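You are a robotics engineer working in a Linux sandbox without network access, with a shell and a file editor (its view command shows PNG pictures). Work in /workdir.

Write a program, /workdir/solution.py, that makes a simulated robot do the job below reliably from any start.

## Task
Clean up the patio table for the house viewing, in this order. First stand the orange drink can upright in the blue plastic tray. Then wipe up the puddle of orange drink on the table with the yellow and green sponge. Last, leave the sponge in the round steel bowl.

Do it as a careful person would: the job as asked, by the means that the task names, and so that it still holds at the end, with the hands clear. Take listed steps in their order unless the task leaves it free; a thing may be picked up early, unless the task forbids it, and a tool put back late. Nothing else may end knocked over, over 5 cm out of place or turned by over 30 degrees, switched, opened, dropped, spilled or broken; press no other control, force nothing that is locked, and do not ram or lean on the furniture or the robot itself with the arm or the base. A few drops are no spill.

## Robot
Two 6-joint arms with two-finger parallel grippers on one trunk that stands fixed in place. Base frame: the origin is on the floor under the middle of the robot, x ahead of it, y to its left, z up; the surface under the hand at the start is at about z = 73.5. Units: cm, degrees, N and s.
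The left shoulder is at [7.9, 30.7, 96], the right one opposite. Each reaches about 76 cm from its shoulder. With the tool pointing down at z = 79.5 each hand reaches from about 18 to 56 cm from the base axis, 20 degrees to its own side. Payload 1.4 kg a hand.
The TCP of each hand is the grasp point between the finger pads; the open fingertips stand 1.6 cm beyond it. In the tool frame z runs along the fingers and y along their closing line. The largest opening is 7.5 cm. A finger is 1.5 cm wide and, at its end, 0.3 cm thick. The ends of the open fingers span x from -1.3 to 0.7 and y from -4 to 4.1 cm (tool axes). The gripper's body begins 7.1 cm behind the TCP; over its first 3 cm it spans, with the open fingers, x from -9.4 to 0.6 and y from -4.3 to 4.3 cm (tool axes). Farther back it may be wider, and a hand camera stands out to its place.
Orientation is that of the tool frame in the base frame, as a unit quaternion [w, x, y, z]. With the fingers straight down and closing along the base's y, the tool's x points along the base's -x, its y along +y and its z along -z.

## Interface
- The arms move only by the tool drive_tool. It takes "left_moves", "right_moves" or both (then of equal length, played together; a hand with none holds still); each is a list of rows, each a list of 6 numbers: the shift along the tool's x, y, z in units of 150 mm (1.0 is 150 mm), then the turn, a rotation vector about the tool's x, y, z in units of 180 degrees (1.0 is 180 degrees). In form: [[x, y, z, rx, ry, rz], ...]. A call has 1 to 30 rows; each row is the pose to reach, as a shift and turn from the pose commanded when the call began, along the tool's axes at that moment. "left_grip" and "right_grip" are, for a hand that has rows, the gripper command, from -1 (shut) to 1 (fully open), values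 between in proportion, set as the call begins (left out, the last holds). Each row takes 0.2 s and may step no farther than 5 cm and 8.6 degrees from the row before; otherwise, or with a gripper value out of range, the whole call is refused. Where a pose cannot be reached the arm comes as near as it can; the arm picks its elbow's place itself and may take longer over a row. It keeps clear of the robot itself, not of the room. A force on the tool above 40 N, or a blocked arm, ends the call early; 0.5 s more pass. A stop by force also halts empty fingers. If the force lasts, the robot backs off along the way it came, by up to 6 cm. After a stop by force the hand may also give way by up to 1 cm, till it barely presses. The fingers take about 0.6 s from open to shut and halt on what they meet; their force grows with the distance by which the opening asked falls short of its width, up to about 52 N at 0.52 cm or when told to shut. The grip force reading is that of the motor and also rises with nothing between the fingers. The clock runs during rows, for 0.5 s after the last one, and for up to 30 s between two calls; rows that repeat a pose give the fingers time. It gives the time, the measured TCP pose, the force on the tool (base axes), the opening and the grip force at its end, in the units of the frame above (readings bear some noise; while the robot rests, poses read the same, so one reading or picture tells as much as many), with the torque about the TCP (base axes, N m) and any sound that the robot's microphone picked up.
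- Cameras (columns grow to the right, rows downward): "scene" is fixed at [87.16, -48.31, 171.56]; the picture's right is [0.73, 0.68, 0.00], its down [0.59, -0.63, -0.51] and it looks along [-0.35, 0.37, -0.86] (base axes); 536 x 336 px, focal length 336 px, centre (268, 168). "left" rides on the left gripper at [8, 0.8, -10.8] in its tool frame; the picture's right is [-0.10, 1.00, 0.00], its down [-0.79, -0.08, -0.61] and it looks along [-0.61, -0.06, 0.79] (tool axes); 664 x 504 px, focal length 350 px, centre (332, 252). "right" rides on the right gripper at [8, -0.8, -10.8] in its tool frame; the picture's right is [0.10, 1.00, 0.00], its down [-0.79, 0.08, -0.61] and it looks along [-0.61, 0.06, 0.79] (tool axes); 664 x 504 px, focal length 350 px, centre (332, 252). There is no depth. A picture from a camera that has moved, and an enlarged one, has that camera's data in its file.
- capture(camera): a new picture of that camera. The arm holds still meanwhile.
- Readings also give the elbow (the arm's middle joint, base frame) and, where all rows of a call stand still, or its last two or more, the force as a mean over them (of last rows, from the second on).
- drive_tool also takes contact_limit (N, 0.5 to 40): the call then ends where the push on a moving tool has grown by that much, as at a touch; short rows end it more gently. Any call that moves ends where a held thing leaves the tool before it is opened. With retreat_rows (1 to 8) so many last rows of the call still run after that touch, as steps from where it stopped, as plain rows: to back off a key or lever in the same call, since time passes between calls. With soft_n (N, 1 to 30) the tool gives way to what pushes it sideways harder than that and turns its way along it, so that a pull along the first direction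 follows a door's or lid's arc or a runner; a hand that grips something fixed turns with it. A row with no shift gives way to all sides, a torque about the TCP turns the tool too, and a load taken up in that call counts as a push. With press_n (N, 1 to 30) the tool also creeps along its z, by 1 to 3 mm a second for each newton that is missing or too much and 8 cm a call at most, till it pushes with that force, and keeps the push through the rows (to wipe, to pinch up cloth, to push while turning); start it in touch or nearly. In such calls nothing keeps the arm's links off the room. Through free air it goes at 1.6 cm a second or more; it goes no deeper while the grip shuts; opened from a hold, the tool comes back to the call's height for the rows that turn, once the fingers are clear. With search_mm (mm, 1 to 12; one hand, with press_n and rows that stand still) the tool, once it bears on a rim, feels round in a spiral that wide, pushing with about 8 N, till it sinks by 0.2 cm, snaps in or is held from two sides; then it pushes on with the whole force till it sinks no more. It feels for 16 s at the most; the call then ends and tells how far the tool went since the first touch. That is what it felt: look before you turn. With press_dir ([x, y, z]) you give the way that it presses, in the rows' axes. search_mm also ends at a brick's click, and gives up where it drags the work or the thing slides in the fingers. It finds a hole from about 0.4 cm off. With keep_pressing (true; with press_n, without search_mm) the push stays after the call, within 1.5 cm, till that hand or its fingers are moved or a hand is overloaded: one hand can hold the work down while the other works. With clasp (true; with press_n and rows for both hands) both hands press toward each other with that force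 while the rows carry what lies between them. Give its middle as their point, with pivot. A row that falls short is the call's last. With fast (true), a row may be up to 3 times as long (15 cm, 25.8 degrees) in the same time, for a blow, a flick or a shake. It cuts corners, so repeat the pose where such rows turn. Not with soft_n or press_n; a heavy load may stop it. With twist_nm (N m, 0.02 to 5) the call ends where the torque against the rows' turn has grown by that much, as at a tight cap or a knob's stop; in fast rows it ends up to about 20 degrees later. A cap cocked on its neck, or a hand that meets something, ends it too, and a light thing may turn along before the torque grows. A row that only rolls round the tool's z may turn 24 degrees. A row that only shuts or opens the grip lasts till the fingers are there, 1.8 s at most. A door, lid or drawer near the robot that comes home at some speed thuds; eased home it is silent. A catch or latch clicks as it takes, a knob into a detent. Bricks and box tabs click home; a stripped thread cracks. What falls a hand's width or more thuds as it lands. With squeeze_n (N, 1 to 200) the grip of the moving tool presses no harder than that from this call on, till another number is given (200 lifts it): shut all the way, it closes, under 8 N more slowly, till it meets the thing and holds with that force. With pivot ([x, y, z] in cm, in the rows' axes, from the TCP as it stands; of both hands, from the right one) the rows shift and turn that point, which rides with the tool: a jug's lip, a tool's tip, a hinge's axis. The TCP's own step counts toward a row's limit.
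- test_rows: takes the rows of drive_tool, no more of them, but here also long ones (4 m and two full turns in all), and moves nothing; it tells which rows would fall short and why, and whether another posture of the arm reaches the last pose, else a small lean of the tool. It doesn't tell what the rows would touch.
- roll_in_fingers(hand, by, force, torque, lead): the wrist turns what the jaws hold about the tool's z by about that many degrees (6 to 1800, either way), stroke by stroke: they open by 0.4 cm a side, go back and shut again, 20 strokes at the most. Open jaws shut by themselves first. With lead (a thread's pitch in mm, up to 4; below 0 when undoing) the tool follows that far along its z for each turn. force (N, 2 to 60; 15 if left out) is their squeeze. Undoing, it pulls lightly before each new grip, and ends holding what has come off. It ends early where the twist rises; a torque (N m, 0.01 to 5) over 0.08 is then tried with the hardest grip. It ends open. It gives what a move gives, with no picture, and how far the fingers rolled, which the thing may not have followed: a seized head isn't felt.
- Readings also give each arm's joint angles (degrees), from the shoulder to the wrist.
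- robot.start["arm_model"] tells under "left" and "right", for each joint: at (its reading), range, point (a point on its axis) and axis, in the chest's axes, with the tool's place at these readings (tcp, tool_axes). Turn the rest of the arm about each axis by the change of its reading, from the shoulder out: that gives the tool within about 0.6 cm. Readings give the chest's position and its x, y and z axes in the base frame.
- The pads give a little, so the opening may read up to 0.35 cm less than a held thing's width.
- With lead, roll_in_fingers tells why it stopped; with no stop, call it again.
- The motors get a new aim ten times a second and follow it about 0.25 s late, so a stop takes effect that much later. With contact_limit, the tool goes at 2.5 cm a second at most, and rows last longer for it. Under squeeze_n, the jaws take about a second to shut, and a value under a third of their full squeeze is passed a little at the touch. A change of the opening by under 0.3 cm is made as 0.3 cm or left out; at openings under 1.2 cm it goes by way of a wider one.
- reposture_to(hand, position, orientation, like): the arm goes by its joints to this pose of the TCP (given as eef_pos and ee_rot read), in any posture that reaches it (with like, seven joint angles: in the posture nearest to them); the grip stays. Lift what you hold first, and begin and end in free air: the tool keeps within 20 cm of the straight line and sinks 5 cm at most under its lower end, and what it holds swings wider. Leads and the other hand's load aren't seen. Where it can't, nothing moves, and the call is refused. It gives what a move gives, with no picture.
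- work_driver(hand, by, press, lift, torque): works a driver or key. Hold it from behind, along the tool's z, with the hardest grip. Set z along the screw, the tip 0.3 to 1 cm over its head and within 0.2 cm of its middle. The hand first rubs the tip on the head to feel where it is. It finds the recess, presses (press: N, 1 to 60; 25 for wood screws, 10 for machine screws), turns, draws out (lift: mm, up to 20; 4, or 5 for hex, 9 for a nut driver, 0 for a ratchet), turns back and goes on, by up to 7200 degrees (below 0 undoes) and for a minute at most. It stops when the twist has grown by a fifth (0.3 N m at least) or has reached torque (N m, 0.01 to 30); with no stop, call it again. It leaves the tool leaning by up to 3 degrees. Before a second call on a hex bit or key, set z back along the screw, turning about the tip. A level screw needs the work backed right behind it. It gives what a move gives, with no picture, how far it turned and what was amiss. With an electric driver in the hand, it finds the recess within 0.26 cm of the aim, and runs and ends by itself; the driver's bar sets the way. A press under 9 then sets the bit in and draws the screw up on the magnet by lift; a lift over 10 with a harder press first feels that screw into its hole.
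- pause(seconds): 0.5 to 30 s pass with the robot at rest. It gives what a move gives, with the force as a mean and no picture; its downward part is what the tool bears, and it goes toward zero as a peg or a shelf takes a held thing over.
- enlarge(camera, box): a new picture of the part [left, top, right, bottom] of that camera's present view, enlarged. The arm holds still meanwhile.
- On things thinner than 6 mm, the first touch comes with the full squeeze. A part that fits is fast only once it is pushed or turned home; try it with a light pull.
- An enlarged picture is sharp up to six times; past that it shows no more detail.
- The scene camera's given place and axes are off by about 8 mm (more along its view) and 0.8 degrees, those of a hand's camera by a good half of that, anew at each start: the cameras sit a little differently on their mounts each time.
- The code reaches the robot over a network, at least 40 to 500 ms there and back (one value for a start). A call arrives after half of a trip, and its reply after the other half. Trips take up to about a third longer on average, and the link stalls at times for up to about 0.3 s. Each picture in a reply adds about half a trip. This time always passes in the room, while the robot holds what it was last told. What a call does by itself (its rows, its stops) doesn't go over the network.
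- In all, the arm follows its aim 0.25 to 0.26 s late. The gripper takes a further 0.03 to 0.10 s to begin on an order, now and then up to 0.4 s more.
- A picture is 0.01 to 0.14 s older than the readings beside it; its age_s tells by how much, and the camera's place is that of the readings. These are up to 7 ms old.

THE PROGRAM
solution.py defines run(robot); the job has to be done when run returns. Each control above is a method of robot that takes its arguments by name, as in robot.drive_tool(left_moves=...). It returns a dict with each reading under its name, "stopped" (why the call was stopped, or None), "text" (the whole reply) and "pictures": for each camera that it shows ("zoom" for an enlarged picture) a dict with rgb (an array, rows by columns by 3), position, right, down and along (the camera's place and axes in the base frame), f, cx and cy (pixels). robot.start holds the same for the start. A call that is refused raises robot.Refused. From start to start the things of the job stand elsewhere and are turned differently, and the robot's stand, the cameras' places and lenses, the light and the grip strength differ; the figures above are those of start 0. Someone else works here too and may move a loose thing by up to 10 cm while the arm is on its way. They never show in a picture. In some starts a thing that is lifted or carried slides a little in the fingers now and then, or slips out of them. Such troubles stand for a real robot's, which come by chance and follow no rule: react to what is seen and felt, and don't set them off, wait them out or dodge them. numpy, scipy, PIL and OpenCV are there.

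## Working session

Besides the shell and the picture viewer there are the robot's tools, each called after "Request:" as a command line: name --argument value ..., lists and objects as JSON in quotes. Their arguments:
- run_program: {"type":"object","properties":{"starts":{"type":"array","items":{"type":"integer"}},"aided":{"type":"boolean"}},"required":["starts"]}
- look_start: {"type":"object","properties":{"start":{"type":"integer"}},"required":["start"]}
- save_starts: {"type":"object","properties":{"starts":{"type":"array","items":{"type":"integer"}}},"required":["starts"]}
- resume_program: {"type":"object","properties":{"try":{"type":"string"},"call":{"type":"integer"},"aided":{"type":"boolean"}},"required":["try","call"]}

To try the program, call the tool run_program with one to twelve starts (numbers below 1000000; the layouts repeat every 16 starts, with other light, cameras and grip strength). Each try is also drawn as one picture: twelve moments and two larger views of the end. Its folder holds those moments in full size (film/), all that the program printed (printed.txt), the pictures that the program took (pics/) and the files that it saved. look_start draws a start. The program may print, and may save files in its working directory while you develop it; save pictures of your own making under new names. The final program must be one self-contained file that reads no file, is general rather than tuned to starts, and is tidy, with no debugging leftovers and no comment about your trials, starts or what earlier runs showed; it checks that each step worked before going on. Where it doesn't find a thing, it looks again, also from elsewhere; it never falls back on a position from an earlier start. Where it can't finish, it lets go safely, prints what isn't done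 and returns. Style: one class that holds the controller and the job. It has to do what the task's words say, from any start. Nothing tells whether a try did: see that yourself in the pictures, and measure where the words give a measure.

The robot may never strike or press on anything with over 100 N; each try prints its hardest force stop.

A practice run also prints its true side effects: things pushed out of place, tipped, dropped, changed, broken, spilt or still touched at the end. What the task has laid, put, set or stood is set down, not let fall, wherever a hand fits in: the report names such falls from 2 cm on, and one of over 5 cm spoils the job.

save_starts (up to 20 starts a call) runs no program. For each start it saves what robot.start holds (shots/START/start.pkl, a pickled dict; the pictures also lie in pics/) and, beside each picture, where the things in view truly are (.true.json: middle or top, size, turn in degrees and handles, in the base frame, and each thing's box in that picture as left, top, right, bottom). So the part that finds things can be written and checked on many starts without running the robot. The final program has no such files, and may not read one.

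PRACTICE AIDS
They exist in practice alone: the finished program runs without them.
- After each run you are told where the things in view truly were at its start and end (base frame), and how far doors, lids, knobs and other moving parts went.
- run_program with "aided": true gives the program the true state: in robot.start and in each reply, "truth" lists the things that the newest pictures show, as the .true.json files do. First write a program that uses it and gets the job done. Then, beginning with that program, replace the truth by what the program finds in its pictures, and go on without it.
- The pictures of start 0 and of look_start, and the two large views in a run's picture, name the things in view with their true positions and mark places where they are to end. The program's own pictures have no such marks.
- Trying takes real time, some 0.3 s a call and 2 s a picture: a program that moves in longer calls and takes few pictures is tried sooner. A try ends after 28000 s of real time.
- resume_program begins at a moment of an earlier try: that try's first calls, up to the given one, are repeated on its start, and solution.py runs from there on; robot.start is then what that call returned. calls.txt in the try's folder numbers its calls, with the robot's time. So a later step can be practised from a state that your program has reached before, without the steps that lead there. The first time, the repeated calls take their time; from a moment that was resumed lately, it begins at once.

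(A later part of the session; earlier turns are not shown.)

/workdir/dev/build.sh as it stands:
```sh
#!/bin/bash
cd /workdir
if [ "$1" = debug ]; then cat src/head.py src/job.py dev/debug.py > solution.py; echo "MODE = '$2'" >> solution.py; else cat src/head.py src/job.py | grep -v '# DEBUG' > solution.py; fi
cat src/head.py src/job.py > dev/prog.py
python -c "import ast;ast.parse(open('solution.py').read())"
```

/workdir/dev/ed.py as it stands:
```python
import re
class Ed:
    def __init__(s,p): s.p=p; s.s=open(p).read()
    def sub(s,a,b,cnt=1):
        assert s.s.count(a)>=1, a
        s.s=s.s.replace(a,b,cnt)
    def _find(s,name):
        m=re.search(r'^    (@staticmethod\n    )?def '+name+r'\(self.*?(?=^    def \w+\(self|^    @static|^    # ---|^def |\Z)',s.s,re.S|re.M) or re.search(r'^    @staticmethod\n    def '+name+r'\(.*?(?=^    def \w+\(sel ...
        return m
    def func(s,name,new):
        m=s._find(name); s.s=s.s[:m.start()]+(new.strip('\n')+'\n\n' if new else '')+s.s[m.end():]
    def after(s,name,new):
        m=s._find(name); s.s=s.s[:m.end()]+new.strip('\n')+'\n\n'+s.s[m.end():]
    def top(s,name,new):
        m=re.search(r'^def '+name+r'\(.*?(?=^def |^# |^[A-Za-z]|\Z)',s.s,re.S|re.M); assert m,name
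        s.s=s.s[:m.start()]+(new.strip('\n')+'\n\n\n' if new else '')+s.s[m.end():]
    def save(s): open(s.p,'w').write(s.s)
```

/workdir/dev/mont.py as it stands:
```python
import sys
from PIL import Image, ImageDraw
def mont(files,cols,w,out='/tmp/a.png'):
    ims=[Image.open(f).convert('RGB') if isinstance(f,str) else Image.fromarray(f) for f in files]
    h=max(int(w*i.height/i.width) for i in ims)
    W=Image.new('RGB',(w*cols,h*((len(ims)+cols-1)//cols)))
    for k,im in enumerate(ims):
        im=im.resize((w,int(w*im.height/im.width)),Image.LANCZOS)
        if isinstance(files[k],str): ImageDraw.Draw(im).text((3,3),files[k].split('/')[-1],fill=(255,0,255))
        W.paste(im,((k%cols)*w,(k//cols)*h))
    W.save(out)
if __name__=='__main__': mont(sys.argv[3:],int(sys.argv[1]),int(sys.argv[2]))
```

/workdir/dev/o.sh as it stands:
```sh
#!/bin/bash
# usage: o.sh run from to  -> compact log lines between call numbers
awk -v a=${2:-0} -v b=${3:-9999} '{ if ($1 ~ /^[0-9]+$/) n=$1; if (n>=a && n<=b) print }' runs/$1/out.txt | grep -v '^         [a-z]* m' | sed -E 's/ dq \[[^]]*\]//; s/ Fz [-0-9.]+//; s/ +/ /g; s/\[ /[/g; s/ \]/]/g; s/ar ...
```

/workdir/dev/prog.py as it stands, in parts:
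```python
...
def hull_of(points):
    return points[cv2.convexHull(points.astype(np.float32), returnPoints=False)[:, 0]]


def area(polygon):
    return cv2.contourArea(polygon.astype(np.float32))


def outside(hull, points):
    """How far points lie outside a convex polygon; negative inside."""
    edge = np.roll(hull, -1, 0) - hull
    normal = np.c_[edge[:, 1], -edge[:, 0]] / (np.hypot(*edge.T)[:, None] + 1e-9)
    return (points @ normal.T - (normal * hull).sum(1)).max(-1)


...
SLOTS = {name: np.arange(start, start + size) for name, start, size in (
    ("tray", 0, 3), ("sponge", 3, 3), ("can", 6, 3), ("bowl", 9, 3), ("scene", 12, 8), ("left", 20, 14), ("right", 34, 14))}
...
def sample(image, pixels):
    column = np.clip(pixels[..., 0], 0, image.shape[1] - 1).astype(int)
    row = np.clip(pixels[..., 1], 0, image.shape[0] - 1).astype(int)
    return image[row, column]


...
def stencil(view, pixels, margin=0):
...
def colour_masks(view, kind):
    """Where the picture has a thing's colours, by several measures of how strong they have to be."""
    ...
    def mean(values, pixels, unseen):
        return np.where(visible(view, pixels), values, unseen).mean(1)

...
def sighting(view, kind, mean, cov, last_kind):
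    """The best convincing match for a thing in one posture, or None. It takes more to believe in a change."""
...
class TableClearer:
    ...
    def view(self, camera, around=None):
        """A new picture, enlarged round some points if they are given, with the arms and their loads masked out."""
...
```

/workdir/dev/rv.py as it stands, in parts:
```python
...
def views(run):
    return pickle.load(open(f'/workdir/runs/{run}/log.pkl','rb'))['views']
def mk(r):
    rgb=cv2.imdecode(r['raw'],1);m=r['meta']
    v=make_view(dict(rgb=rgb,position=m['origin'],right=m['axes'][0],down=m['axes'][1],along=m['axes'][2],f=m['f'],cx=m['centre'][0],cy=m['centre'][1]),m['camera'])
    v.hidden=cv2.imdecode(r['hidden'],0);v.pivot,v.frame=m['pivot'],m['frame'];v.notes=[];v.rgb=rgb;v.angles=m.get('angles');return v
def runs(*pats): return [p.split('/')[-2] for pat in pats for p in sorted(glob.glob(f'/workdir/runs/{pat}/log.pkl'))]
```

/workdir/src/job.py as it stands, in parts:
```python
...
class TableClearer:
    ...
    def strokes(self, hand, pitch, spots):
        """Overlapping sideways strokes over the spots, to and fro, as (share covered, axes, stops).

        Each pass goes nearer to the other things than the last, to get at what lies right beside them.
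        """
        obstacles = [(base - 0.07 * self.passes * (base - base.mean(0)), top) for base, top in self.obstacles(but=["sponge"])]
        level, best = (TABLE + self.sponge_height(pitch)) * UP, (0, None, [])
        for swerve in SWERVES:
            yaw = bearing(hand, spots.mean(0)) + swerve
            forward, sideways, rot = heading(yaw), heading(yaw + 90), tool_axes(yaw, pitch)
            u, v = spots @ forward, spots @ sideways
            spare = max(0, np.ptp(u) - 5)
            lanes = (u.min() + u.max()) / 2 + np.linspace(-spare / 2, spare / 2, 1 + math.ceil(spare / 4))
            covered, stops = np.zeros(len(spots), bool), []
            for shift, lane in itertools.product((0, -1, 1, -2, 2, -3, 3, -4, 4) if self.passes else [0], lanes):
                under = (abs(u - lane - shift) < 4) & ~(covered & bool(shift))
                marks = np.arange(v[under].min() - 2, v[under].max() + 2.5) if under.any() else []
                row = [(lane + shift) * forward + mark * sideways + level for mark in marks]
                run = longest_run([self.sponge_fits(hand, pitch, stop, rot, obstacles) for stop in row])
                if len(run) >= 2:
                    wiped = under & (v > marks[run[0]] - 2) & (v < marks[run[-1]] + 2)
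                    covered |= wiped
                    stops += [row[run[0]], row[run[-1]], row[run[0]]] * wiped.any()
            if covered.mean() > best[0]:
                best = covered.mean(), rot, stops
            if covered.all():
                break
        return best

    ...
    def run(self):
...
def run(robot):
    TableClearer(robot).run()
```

```bash
cd /workdir/dev; cat > e_.py <<'E'
from ed import Ed
e=Ed('../src/job.py')
e.sub('''                if len(run) >= 2:
                    wiped = under & (v > marks[run[0]] - 2) & (v < marks[run[-1]] + 2)
                    covered |= wiped
                    stops += [row[run[0]], row[run[-1]], row[run[0]]] * wiped.any()
''','''                if len(run) >= 2 and (wiped := under & (v > marks[run[0]] - 2) & (v < marks[run[-1]] + 2)).any():
                    covered |= wiped
                    stops += [row[run[0]], row[run[-1]], row[run[0]]]
''')
e.save()
E
python e_.py; bash build.sh debug; export OMP_NUM_THREADS=1; time timeout 280 python fake.py 3 tray | sed -E 's/ can\[.*pud[^]]*\]//' | cut -c1-170 | tail -30; time timeout 280 python fake.py 2 bowl | sed -E 's/ can\[.*pud[^]]*\]//' | cut -c1-170 | tail -30
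```

```text
1.1 2s passes 1 left 0.0
1.2 2s passes 1 left 0.0
2.0 3s passes 2 left 0.0
2.1 3s passes 2 left 0.0
2.2 2s passes 1 left 0.0
3.0 3s passes 1 left 0.0
3.1 3s passes 1 left 0.0
3.2 3s passes 1 left 0.0
5.0 7s passes 3 left 0.2
5.1 3s passes 2 left 0.1
5.2 3s passes 1 left 0.1
7.0 3s passes 1 left 0.0
7.1 4s passes 1 left 0.2
7.2 4s passes 1 left 0.1
9.0 3s passes 2 left 0.3 | limit q3 4 wipe_puddle/remains/step_aside/travel
9.1 3s passes 1 left 0.0
9.2 2s passes 1 left 0.0
10.0 4s passes 2 left 0.0
10.1 4s passes 1 left 0.0
10.2 8s the sponge has been put down for a better grip | passes 1 left 0.3 | limit q3 1 wipe_puddle/remains/step_aside/travel
13.0 2s passes 1 left 0.0 | limit q3 8 wipe_puddle/wipe/wipe/travel
13.1 2s passes 1 left 0.0
13.2 2s passes 1 left 0.0
14.0 5s the sponge has been put down for a better grip | passes 1 left 0.0
14.1 5s the sponge has been put down for a better grip | passes 1 left 0.0 | limit q3 3 wipe_puddle/remains/step_aside/travel
14.2 4s passes 2 left 0.6
15.0 3s passes 1 left 0.0 | limit q3 3 wipe_puddle/remains/step_aside/travel
15.1 4s passes 1 left 0.0
15.2 4s passes 1 left 0.0
48 runs 0 failed
1.0 3s passes 1 left 0.2
1.1 3s passes 1 left 0.0 | limit q3 1 wipe_puddle/wipe/wipe/travel
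2.0 3s passes 1 left 0.0
2.1 3s passes 2 left 0.0 | limit q3 1 wipe_puddle/wipe/wipe/travel
3.0 4s passes 2 left 0.0
3.1 6s passes 2 left 0.0
4.0 4s passes 2 left 0.0
4.1 4s passes 1 left 0.1
5.0 3s passes 2 left 0.1
5.1 3s passes 2 left 0.2
6.0 2s passes 1 left 0.0
6.1 2s passes 1 left 0.6 | limit q3 1 wipe_puddle/wipe/wipe/travel | limit q3 1 wipe_puddle/remains/step_aside/travel
7.0 4s passes 1 left 0.0 | limit q3 1 wipe_puddle/wipe/wipe/travel
7.1 4s passes 2 left 0.0
8.0 4s passes 1 left 0.0
8.1 4s passes 1 left 0.2
9.0 3s passes 1 left 0.0
9.1 3s passes 1 left 0.5
10.0 4s passes 1 left 0.0
10.1 4s passes 1 left 0.6
11.0 3s passes 2 left 0.0 | limit q3 0 wipe_puddle/remains/step_aside/travel
11.1 4s passes 2 left 0.0
12.0 2s passes 1 left 0.1
12.1 3s passes 1 left 0.0
13.1 2s passes 1 left 0.0
14.0 4s passes 1 left 0.0 | limit q3 0 wipe_puddle/remains/step_aside/travel
14.1 5s passes 1 left 0.4
15.0 4s passes 1 left 0.2 | limit q3 1 wipe_puddle/remains/step_aside/travel
15.1 4s passes 1 left 0.0 | limit q3 7 wipe_puddle/wipe/wipe/travel | limit q3 7 wipe_puddle/remains/step_aside/travel
32 runs 0 failed
real	0m59.495s
user	1m56.652s
sys	0m0.375s

real	0m54.838s
user	1m46.573s
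sys	0m0.349s
```

Request:
run_program --starts '[165,101,181,168,169,170,171,172,173,174]' --aided true

```text
start 165: the program ran to its end; ended at 218 s after 98 calls; force stops 0; side effects: none; picture: runs/039_start165/film.png
truly, at the start (base frame, cm): drink can middle [42.3, 29.8, 79.3], turned -179.0 degrees; blue plastic tray middle [65.8, 34.2, 76.2], turned 5.0 degrees; sponge middle [67.7, 1.9, 75.1]; dog bowl middle [56.5, -10.1, 76.2], turned -133.0 degrees; drink can ring pull middle [42.4, 29.2, 84.9], turned to -0.0 degrees (shut 0.0, open 100.0)
truly, at the end (base frame, cm): drink can middle [65.3, 34.2, 79.6], turned -174.0 degrees; blue plastic tray middle [65.8, 34.2, 76.2], turned 5.0 degrees; sponge middle [56.1, -9.4, 75.5]; dog bowl middle [57.0, -10.5, 76.2], turned -133.0 degrees; drink can ring pull middle [65.3, 33.7, 85.3], turned to -0.0 degrees (shut 0.0, open 100.0)
truly, parts that move: drink can ring pull turns from 0 (shut) to 100 (open) degrees: -0 at the start, -0 to -0 on the way, -0 at the end

start 101: the program ran to its end; ended at 217 s after 96 calls; force stops 0; side effects: none; picture: runs/039_start101/film.png
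truly, at the start (base frame, cm): drink can middle [42.4, 29.8, 79.3], turned -179.0 degrees; blue plastic tray middle [65.8, 34.2, 76.2], turned 5.0 degrees; sponge middle [67.7, 1.9, 75.1]; dog bowl middle [56.5, -10.1, 76.2], turned -133.0 degrees; drink can ring pull middle [42.4, 29.2, 84.9], turned to -0.0 degrees (shut 0.0, open 100.0)
truly, at the end (base frame, cm): drink can middle [65.3, 34.2, 79.6], turned -175.0 degrees; blue plastic tray middle [65.9, 34.2, 76.2], turned 5.0 degrees; sponge middle [56.3, -9.5, 75.5]; dog bowl middle [56.9, -10.5, 76.2], turned -133.0 degrees; drink can ring pull middle [65.4, 33.6, 85.3], turned to -0.0 degrees (shut 0.0, open 100.0)
truly, parts that move: drink can ring pull turns from 0 (shut) to 100 (open) degrees: -0 at the start, -0 to -0 on the way, -0 at the end

start 181: the program ran to its end; ended at 196 s after 97 calls; force stops 0; side effects: none; picture: runs/039_start181/film.png
truly, at the start (base frame, cm): drink can middle [42.3, 29.8, 79.3], turned -179.0 degrees; blue plastic tray middle [65.8, 34.2, 76.2], turned 5.0 degrees; sponge middle [67.7, 1.9, 75.1]; dog bowl middle [56.5, -10.1, 76.2], turned -133.0 degrees; drink can ring pull middle [42.4, 29.2, 84.9], turned to -0.0 degrees (shut 0.0, open 100.0)
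truly, at the end (base frame, cm): drink can middle [58.1, 38.3, 79.6], turned -171.0 degrees; blue plastic tray middle [58.9, 38.8, 76.2], turned 5.0 degrees; sponge middle [56.2, -9.6, 75.5]; dog bowl middle [56.8, -10.3, 76.2], turned -133.0 degrees; drink can ring pull middle [58.2, 37.7, 85.3], turned to -0.0 degrees (shut 0.0, open 100.0)
truly, parts that move: drink can ring pull turns from 0 (shut) to 100 (open) degrees: -0 at the start, -0 to -0 on the way, -0 at the end

start 168: the program ran to its end; ended at 195 s after 98 calls; force stops 0; side effects: none; picture: runs/039_start168/film.png
truly, at the start (base frame, cm): drink can middle [49.5, 12.1, 79.3], turned -89.0 degrees; blue plastic tray middle [75.7, 8.2, 76.2], turned 143.0 degrees; sponge middle [68.0, -31.7, 75.1]; dog bowl middle [41.4, -26.8, 76.2], turned 177.0 degrees; drink can ring pull middle [50.1, 12.1, 84.9], turned to -0.0 degrees (shut 0.0, open 100.0)
truly, at the end (base frame, cm): drink can middle [73.6, 9.1, 79.6], turned -83.0 degrees; blue plastic tray middle [75.7, 8.2, 76.2], turned 143.0 degrees; sponge middle [41.2, -26.6, 75.5]; dog bowl middle [41.9, -26.8, 76.2], turned 177.0 degrees
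truly, parts that move: drink can ring pull turns from 0 (shut) to 100 (open) degrees: -0 at the start, -0 to -0 on the way, -0 at the end

start 169: the program ran to its end; ended at 185 s after 85 calls; force stops 0; side effects: none; picture: runs/039_start169/film.png
truly, at the start (base frame, cm): drink can middle [47.8, 15.2, 79.3], turned 11.0 degrees; blue plastic tray middle [68.2, 9.9, 76.2], turned 69.0 degrees; sponge middle [63.7, -14.7, 75.1]; dog bowl middle [37.0, -26.0, 76.2], turned 180.0 degrees; drink can ring pull middle [47.7, 15.7, 84.9], turned to -0.0 degrees (shut 0.0, open 100.0)
truly, at the end (base frame, cm): drink can middle [66.9, 10.1, 79.6], turned 13.0 degrees; blue plastic tray middle [68.2, 9.9, 76.2], turned 69.0 degrees; sponge middle [38.0, -26.0, 75.5]; dog bowl middle [37.8, -25.9, 76.2], turned -180.0 degrees
truly, parts that move: drink can ring pull turns from 0 (shut) to 100 (open) degrees: -0 at the start, -0 to -0 on the way, -0 at the end

start 170: the program ran to its end; ended at 246 s after 115 calls; force stops 0; side effects: none; picture: runs/039_start170/film.png
truly, at the start (base frame, cm): drink can middle [49.9, 5.7, 79.3], turned 151.0 degrees; blue plastic tray middle [75.7, -7.3, 76.2], turned 144.0 degrees; sponge middle [68.1, -31.1, 75.1]; dog bowl middle [38.2, -31.2, 76.2], turned 77.0 degrees; drink can ring pull middle [49.6, 5.2, 84.9], turned to -0.0 degrees (shut 0.0, open 100.0)
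truly, at the end (base frame, cm): drink can middle [73.9, -6.2, 79.6], turned 135.0 degrees; blue plastic tray middle [75.7, -7.3, 76.2], turned 144.0 degrees; sponge middle [38.3, -30.5, 75.5]; dog bowl middle [38.2, -31.2, 76.2], turned 77.0 degrees
truly, parts that move: drink can ring pull turns from 0 (shut) to 100 (open) degrees: -0 at the start, -0 to -0 on the way, -0 at the end
the can has been moved

start 171: the program ran to its end; ended at 175 s after 85 calls; force stops 0; side effects: none; picture: runs/039_start171/film.png
truly, at the start (base frame, cm): drink can middle [51.7, 2.8, 79.3], turned 58.0 degrees; blue plastic tray middle [71.5, 5.8, 76.2], turned 135.0 degrees; sponge middle [55.5, -35.4, 75.1]; dog bowl middle [37.0, -31.0, 76.2], turned 180.0 degrees; drink can ring pull middle [51.2, 3.1, 84.9], turned to -0.0 degrees (shut 0.0, open 100.0)
truly, at the end (base frame, cm): drink can middle [68.8, 8.0, 79.6], turned 70.0 degrees; blue plastic tray middle [71.5, 5.8, 76.2], turned 135.0 degrees; sponge middle [36.7, -31.0, 75.5]; dog bowl middle [37.0, -31.0, 76.2], turned 180.0 degrees
truly, parts that move: drink can ring pull turns from 0 (shut) to 100 (open) degrees: -0 at the start, -0 to -0 on the way, -0 at the end

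start 172: the program ran to its end; ended at 171 s after 87 calls; force stops 0; side effects: none; picture: runs/039_start172/film.png
truly, at the start (base frame, cm): drink can middle [51.1, 17.1, 79.3], turned -82.0 degrees; blue plastic tray middle [75.1, 15.1, 76.2], turned -10.0 degrees; sponge middle [53.5, -21.6, 75.1]; dog bowl middle [37.0, -26.0, 76.2], turned 180.0 degrees; drink can ring pull middle [51.7, 17.2, 84.9], turned to -0.0 degrees (shut 0.0, open 100.0)
truly, at the end (base frame, cm): drink can middle [73.0, 15.7, 79.6], turned -78.0 degrees; blue plastic tray middle [75.1, 15.1, 76.2], turned -10.0 degrees; sponge middle [36.9, -25.5, 75.5]; dog bowl middle [37.0, -26.0, 76.2], turned 180.0 degrees
truly, parts that move: drink can ring pull turns from 0 (shut) to 100 (open) degrees: -0 at the start, -0 to -0 on the way, -0 at the end

start 173: the program ran to its end; ended at 186 s after 87 calls; force stops 0; side effects: none; picture: runs/039_start173/film.png
truly, at the start (base frame, cm): drink can middle [47.5, 14.8, 79.3], turned 58.0 degrees; blue plastic tray middle [75.1, -0.1, 76.2], turned -115.0 degrees; sponge middle [58.9, -22.8, 75.1]; dog bowl middle [42.0, -31.0, 76.2], turned 180.0 degrees; drink can ring pull middle [47.0, 15.1, 84.9], turned to -0.0 degrees (shut 0.0, open 100.0)
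truly, at the end (base frame, cm): drink can middle [72.4, -1.7, 79.6], turned 33.0 degrees; blue plastic tray middle [75.1, -0.1, 76.2], turned -115.0 degrees; sponge middle [40.4, -37.5, 75.5]; dog bowl middle [41.3, -38.5, 76.2], turned 177.0 degrees
truly, parts that move: drink can ring pull turns from 0 (shut) to 100 (open) degrees: -0 at the start, -0 to -0 on the way, -0 at the end

start 174: the program ran to its end; ended at 207 s after 97 calls; force stops 0; side effects: none; picture: runs/039_start174/film.png
truly, at the start (base frame, cm): drink can middle [60.7, 3.3, 79.3], turned 85.0 degrees; blue plastic tray middle [82.4, -16.2, 76.2], turned 97.0 degrees; sponge middle [75.6, -38.6, 75.1]; dog bowl middle [41.7, -33.8, 76.2], turned 90.0 degrees; drink can ring pull middle [60.1, 3.3, 84.9], turned to -0.0 degrees (shut 0.0, open 100.0)
truly, at the end (base frame, cm): drink can middle [79.9, -15.8, 79.6], turned 64.0 degrees; blue plastic tray middle [82.4, -16.2, 76.2], turned 97.0 degrees; sponge middle [43.0, -33.5, 75.5]; dog bowl middle [42.7, -33.9, 76.2], turned 90.0 degrees
truly, parts that move: drink can ring pull turns from 0 (shut) to 100 (open) degrees: -0 at the start, -0 to -0 on the way, -0 at the end
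```

```bash
cd /workdir; W=230 dev/o.sh 038_start158 0 110 | grep -E "LOOK.*can|^stand|PLAN plan_can|take " | sed -E 's/ cam .*//; s/(bowl|sponge|tray):\[[^]]*\]e\[[^]]*\]//g' | cut -c1-130; echo; W=230 dev/o.sh 038_start159 0 200 | grep -E "SEAT|^stand|take/|set_down" | cut -c1-150 | head -24
```

```text
 5 LOOK scene 1.4s  can:[60.6 3.2 0.6]e[-0.1 -0.1]  
 7 LOOK left 1.5s  can:[60.6 2.8 15.]e[-0.1 -0.5] 
 9 LOOK right 1.7s can:[60.2 3.1 40.9]e[-0.5 -0.2]  
 PLAN plan_can ('right', 80) 0.7s
 13 LOOK right 1.4s can:[60.7 -6.4 50.3]e[-1.1 -0.7] 
stand can in tray: the can has been moved
 16 LOOK scene 0.6s  can:[60.7 -6.3 47.]e[-1.1 -0.6]  
 18 LOOK left 1.9s  can:[61. -6.4 27.1]e[-0.8 -0.7] 
 20 LOOK right 2.8s  can:[62.6 -4.2 4.8]e[0.8 1.5]  
 PLAN plan_can ('right', 40) 0.9s
 22 LOOK right 1.5s can:[59.9 -6.6 -8.3]e[-1.9 -0.9] 
 24 LOOK right 0.6s can:[59.8 -6.8 -14.6]e[-2. -1.1] 
 PLAN plan_can ('right', 80) 0.2s
stand can in tray: the can is not where it was
 30 LOOK scene 0.5s  can:[60.7 -6.1 -11.]e[-1.1 -0.4]  
 32 LOOK left 2.1s  can:[60.9 -6.1 -5.6]e[-0.9 -0.4] 
 34 LOOK right 1.3s  can:[60.9 -6.1 -8.]e[-0.9 -0.4]  
 PLAN plan_can ('right', 80) 0.6s
 38 LOOK right 0.5s can:[60.8 -6. 5.]e[-1. -0.3] 
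 40 LOOK right 0.5s can:[60.8 -5.9 16.4]e[-1. -0.2] 
 PLAN plan_can ('right', 75) 0.2s
 42 LOOK right 1.1s can:[60.8 -6. -17.4]e[-1. -0.3]
 46 t116 r pick_can/seize_can/take at [60.9 -5.8 81.8] err [0.1 0.1 0.2] g 6.44 36.6
stand can in tray: the right arm stopped: stopped in row 5 (right hand): the held thing left the tool; the commanded pose is now t
 59 LOOK scene 0.5s  can:[64.5 -7.3 8.7]e[-0.7 -0.2]  
 61 LOOK left 2.2s  can:[64.5 -7.4 30.1]e[-0.7 -0.3] 
 63 LOOK right 2.3s can:[70.1 -6. 30.]e[4.9 1.1]  
 PLAN plan_can ('right', 55) 0.4s
 65 LOOK right 1.3s can:[65.1 -7.3 44.7]e[-0.1 -0.2] 
stand can in tray: the can has been moved
 68 LOOK scene 0.6s  can:[64.6 -7.2 38.]e[-0.6 -0.1]  
 70 LOOK left 1.4s  can:[64.7 -7.4 43.6]e[-0.5 -0.3] 
 72 LOOK right 2.4s can:[69.9 -6. 83.1]e[4.7 1.1]  
 PLAN plan_can ('right', 60) 0.4s
 74 LOOK right 1.3s can:[64.9 -7.3 118.5]e[-0.3 -0.2] 
stand can in tray: the can has been moved
 77 LOOK scene 0.5s  can:[64.7 -7.2 123.]e[-0.5 -0.1]  
 79 LOOK left 1.6s  can:[64.7 -7.2 98.4]e[-0.5 -0.1] 
 81 LOOK right 1.2s can:[64.7 -7.3 110.6]e[-0.5 -0.2]  
 PLAN plan_can ('right', 75) 0.5s
 83 LOOK right 0.6s can:[64.8 -7.2 96.]e[-0.4 -0.1] 
 85 LOOK right 0.6s can:[64.7 -7.2 153.2]e[-0.5 -0.1] 
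 87 LOOK right 0.5s can:[64.7 -7.3 145.7]e[-0.5 -0.2] 
 PLAN plan_can ('right', 80) 0.3s
 89 LOOK right 1.0s can:[64.7 -7.3 134.6]e[-0.5 -0.2]
 93 t231 r pick_can/seize_can/take at [64.8 -7.2 83.] err [0.1 0.1 0.3] g 6.3 33.3
109 LOOK right 1.1s can:[80.4 -17.9 28.3]e[0.2 -0.1] 

 24 t45 l _can_in_tray/pick_can/seize_can/take/set_fingers at [39.2 35.1 80.9] err [-0.2 0.1 -0.2] g 6.5 32.0
 27 t49 l pick_can/seize_can/take/slide at [40.6 35.3 84.7] err [0. 0. 0.] g 5.59 0.0 held [-3. -0.3 -5.4] 0.0
stand can in tray: the left arm stopped: stopped in row 6 (left hand): the held thing left the tool; the commanded pose is now the measured one
 53 t95 l _can_in_tray/pick_can/seize_can/take/set_fingers at [39.4 35.1 81.] err [-0. 0.1 -0.1] g 6.5 31.6
 56 t99 l pick_can/seize_can/take/slide at [40.6 35.3 84.9] err [1.2 0.3 1.2] g 5.97 28.8 held [-2.5 -0.1 -5.6] 0.0
 SEAT 4.4 -8
 61 t105 l put_down/f/set_down/slide at [40.6 35.9 86.2] err [-0.4 -0.1 -0.4] g 5.85 28.1 held [-2.2 -0. -5.9] 6.0
 62 t107 l put_down/f/set_down/slide at [40.9 36. 85.1] err [-0.1 0. -0.2] g 5.85 27.0 held [-2.5 -0.1 -5.8] 1.0
 63 t108 l put_down/f/set_down/slide at [41.1 36. 85.] err [0.1 0. 0.1] g 5.81 26.1 held [-2.6 -0.1 -5.7] 1.0
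 PLAN set_down -0.38441787908746505 0.0s
stand can in tray: the can has been put down for a better grip
 89 t154 l _can_in_tray/pick_can/seize_can/take/set_fingers at [40.2 36. 81.] err [0. 0. -0.1] g 6.5 30.9
 92 t157 l pick_can/seize_can/take/slide at [40.2 36. 83.7] err [-0. -0. 0.1] g 6.5 31.0 held [-1.8 0. -1.9] 0.0
 SEAT 0.0 0
stand can in tray: the left arm stopped: stopped in row 10 (left hand): the held thing left the tool; the commanded pose is now the measured one
117 t201 l _can_in_tray/pick_can/seize_can/take/set_fingers at [44.2 37.6 81.3] err [0.4 0.2 0.1] g 6.5 31.1
120 t205 l pick_can/seize_can/take/slide at [43.8 37.5 83.7] err [0. 0.1 0.1] g 6.5 31.8 held [-1.9 -0.2 -2.1] 1.0
 SEAT 0.0 0
127 t215 l f/set_down/slide at [54.8 49.6 82.6] err [-0.3 -0. -0.2] g 6.5 30.9 held [-1.8 -0.4 -2.4] 1.0
128 t217 l f/set_down/slide at [54.9 49.7 82.1] err [-0.1 0.1 0.6] g 6.5 31.3 held [-1.8 -0.4 -2.4] 1.0
129 t218 l f/set_down/slide at [54.9 49.7 82.] err [-0.1 0.1 0.8] g 6.5 31.0 held [-1.8 -0.4 -2.3] 1.0
 PLAN set_down 0.37271548850145564 0.0s
159 t277 l pick_sponge/take/set_fingers at [53.1 18. 75.9] err [-0.2 0. -0.4] g 5.17 4.9
161 t280 l pick_sponge/take/slide at [53.4 18. 78.8] err [0.2 -0. 0.] g 4.86 5.3 held [-0.7 -0.1 -1.] 0.0
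```

```bash
cd /workdir/dev; ls ../runs/038_start158/v0{20,26,63,72,81}*; python mont.py 3 640 ../runs/038_start158/v0{20,26,63,72,81}*.jpg; grep -A1 -E "^ *(20|26|63|72|81) LOOK" ../runs/038_start158/out.txt | grep -o "can m[^|]*"
```

```text
../runs/038_start158/v020_right.jpg
../runs/038_start158/v026_right.jpg
../runs/038_start158/v063_right.jpg
../runs/038_start158/v072_right.jpg
../runs/038_start158/v081_right.jpg
can m0.85 a0.96 st3.1 sh1.04 mv1 sc1.05 [65.6 -4.1  1.6] 
can m0.63 a0.85 st0.1 sh1.04 mv1 sc0.77 [ 68.   -2.7 201.8] 
can m0.53 a0.90 st2.8 sh1.01 mv0 sc0.86 [ 60.5  -6.7 -15.2] 
can m0.55 a0.87 st0.0 sh0.96 mv1 sc0.70 [ 67.9  -5.4 107.2]
can m0.87 a0.89 st2.2 sh1.04 mv1 sc1.05 [69.9 -6.  50. ] 
can m0.85 a0.90 st1.5 sh1.03 mv1 sc1.00 [ 72.4  -4.9 195.6] 
can m0.88 a0.93 st4.9 sh1.04 mv1 sc1.05 [69.9 -6.  65.4] 
can m0.81 a0.90 st1.2 sh1.04 mv1 sc0.95 [ 72.4  -4.9 196. ] 
can m0.86 a0.99 st0.0 sh1.02 mv0 sc1.26 [ 64.4  -7.4 112.1] 
```

View /tmp/a.png

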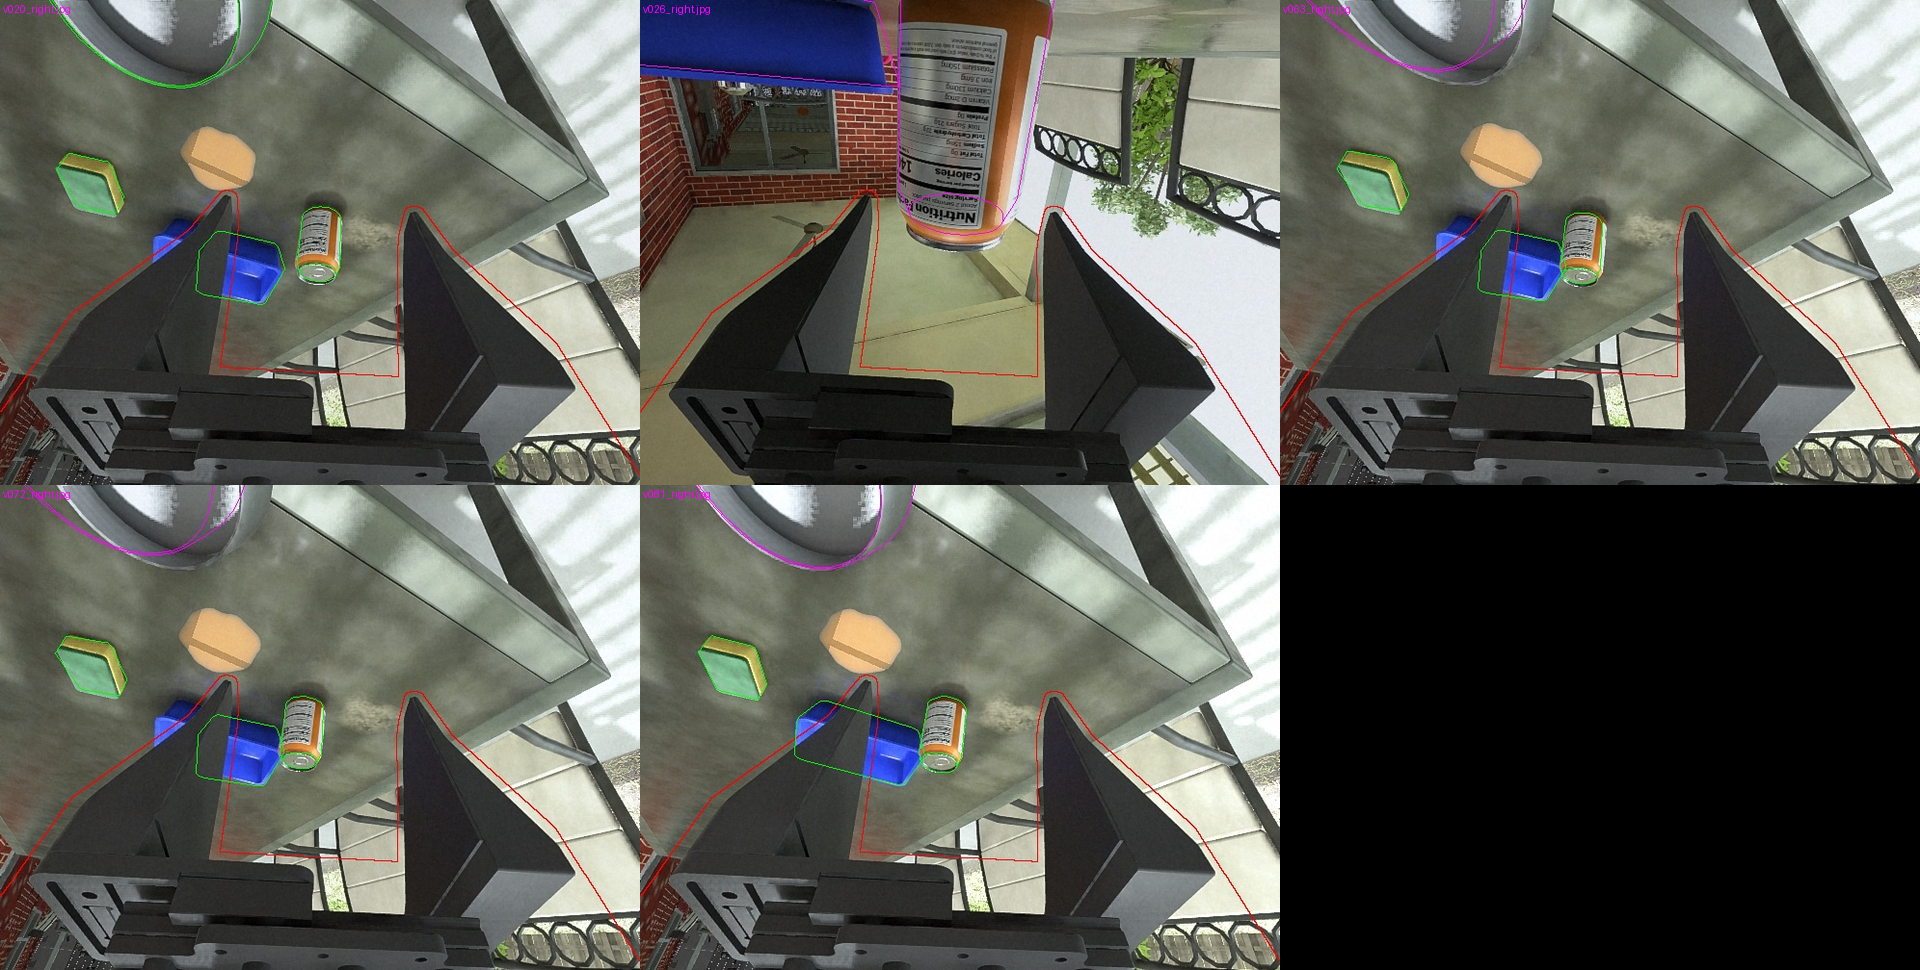

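```bash
cd /workdir/dev; cp prog.py prog_old.py; cat > e_.py <<'E'
from ed import Ed
h=Ed('../src/head.py')
h.top('blobs','''
def whole_borders(view, mask):
    """The borders of a mask's blobs. Blobs that only a finger or an arm parts count as one."""
    covered, borders = cv2.dilate(view.hidden, np.ones((5, 5))), []
    for contour in cv2.findContours(mask, cv2.RETR_EXTERNAL, cv2.CHAIN_APPROX_NONE)[0]:
        if area(contour) < 40:
            continue
        border = contour[:, 0] + 0.5
        for index, other in enumerate(borders if sample(covered, border).any() else []):
            both = np.vstack([border, other])
            if area(hull_of(both)) < 4 * (area(contour) + area(hull_of(other))):
                if (mask | covered)[stencil(view, both) > 0].mean() > 0.9:
                    border = np.vstack([border, borders.pop(index)])
                    break
        borders.append(border)
    return borders


def blobs(view, kind):
    """The blobs of a thing's colour, each as its convex outline and the points of its own border on that outline."""
    blind = cv2.dilate(view.hidden, np.ones((5, 5)))
    blind[:3] = blind[-3:] = blind[:, :3] = blind[:, -3:] = 1
    for mask in colour_masks(view, kind):
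        for border in whole_borders(view, mask):
            border += 0.3 * np.sign(border - border.mean(0))
            hull = hull_of(border)
            points = border[(outside(hull, border) > -1.5) & (sample(blind, border) == 0)]
            if len(points) >= 15:
                yield hull, points[::max(1, len(points) // 50)]
''')
h.save()
E
python e_.py; bash build.sh debug; cat rv.py; cat > jb.py <<'E'
# old vs new sighting on logged views where the blobs differ
from rv import *
import prog as N, prog_old as O
from multiprocessing import Pool
def one(run):
    out=[]
    for r in views(run):
        v=mk(r);mean,cov,known=r['before'];T=r['truth']
        for k in ('tray','sponge','can'):
            if k not in T or (k not in r['after'][1]): continue
            if len(list(N.blobs(v,k)))==len(list(O.blobs(v,k))): continue
            res=[]
            for M in (O,N):
                v.notes=[];m=M.sighting(v,k,mean,cov,known.get(k))
                res.append(None if not m else (round(m.score,2),round(float(np.linalg.norm(m.state[SLOTS[k]][:2]-T[k][:2])),1),round(abs((m.state[SLOTS[k]][2]-T[k][2]+90)%180-90)) if k!='can' else 0))
            out.append((run,r['n'],r['meta']['camera'],k,*res))
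    return out
if __name__=='__main__':
    cv2.setNumThreads(1)
    with Pool(2) as p: R=sum(p.map(one,runs(*sys.argv[1:]),1),[])
    for k in ('tray','sponge','can'):
        a=[r for r in R if r[3]==k];bad=lambda x:x and (x[1]>3.2 or x[2]>12)
        print(k,len(a),'found',[sum(bool(r[i]) for r in a) for i in (4,5)],'bad',[sum(bool(bad(r[i])) for r in a) for i in (4,5)])
        for r in [r for r in a if bad(r[4]) or bad(r[5]) or (r[4] and not r[5])][:14]: print('  ',*r)
E
export OMP_NUM_THREADS=1; time timeout 570 python jb.py '038*' '039*' '033*' '032*' 2>&1 | tail -50
```

```text
import sys,pickle,glob,time;sys.path.insert(0,'/workdir/dev')
from prog import *
import prog
np.set_printoptions(precision=1,suppress=True,linewidth=200)
def views(run):
    return pickle.load(open(f'/workdir/runs/{run}/log.pkl','rb'))['views']
def mk(r):
    rgb=cv2.imdecode(r['raw'],1);m=r['meta']
    v=make_view(dict(rgb=rgb,position=m['origin'],right=m['axes'][0],down=m['axes'][1],along=m['axes'][2],f=m['f'],cx=m['centre'][0],cy=m['centre'][1]),m['camera'])
    v.hidden=cv2.imdecode(r['hidden'],0);v.pivot,v.frame=m['pivot'],m['frame'];v.notes=[];v.rgb=rgb;v.angles=m.get('angles');return v
def runs(*pats): return [p.split('/')[-2] for pat in pats for p in sorted(glob.glob(f'/workdir/runs/{pat}/log.pkl'))]
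tray 58 found [33, 48] bad [4, 1]
   038_start158 20 right tray (np.float64(1.07), 10.8, 88) (np.float64(1.25), 1.6, 1)
   038_start158 63 right tray (np.float64(1.06), 11.5, 87) (np.float64(1.22), 1.3, 2)
   038_start158 72 right tray (np.float64(1.03), 13.2, 87) (np.float64(1.22), 1.9, 2)
   038_start164 59 right tray (np.float64(0.91), 3.5, 33) (np.float64(0.91), 3.5, 33)
sponge 6 found [4, 4] bad [0, 0]
can 1 found [0, 0] bad [0, 0]
real	0m17.662s
user	0m33.838s
sys	0m0.711s
```

```bash
cd /workdir; ls; ls runs | tail -5; wc -l src/*.py; cat dev/build.sh
```

```text
dev
pics
runs
shots
solution.py
src
start0
039_start171
039_start172
039_start173
039_start174
039_start181
   642 src/head.py
   946 src/job.py
    45 src/kin.py
   361 src/vision.py
  1994 total
#!/bin/bash
cd /workdir
if [ "$1" = debug ]; then cat src/head.py src/job.py dev/debug.py > solution.py; echo "MODE = '$2'" >> solution.py; else cat src/head.py src/job.py | grep -v '# DEBUG' > solution.py; fi
cat src/head.py src/job.py > dev/prog.py
python -c "import ast;ast.parse(open('solution.py').read())"
```

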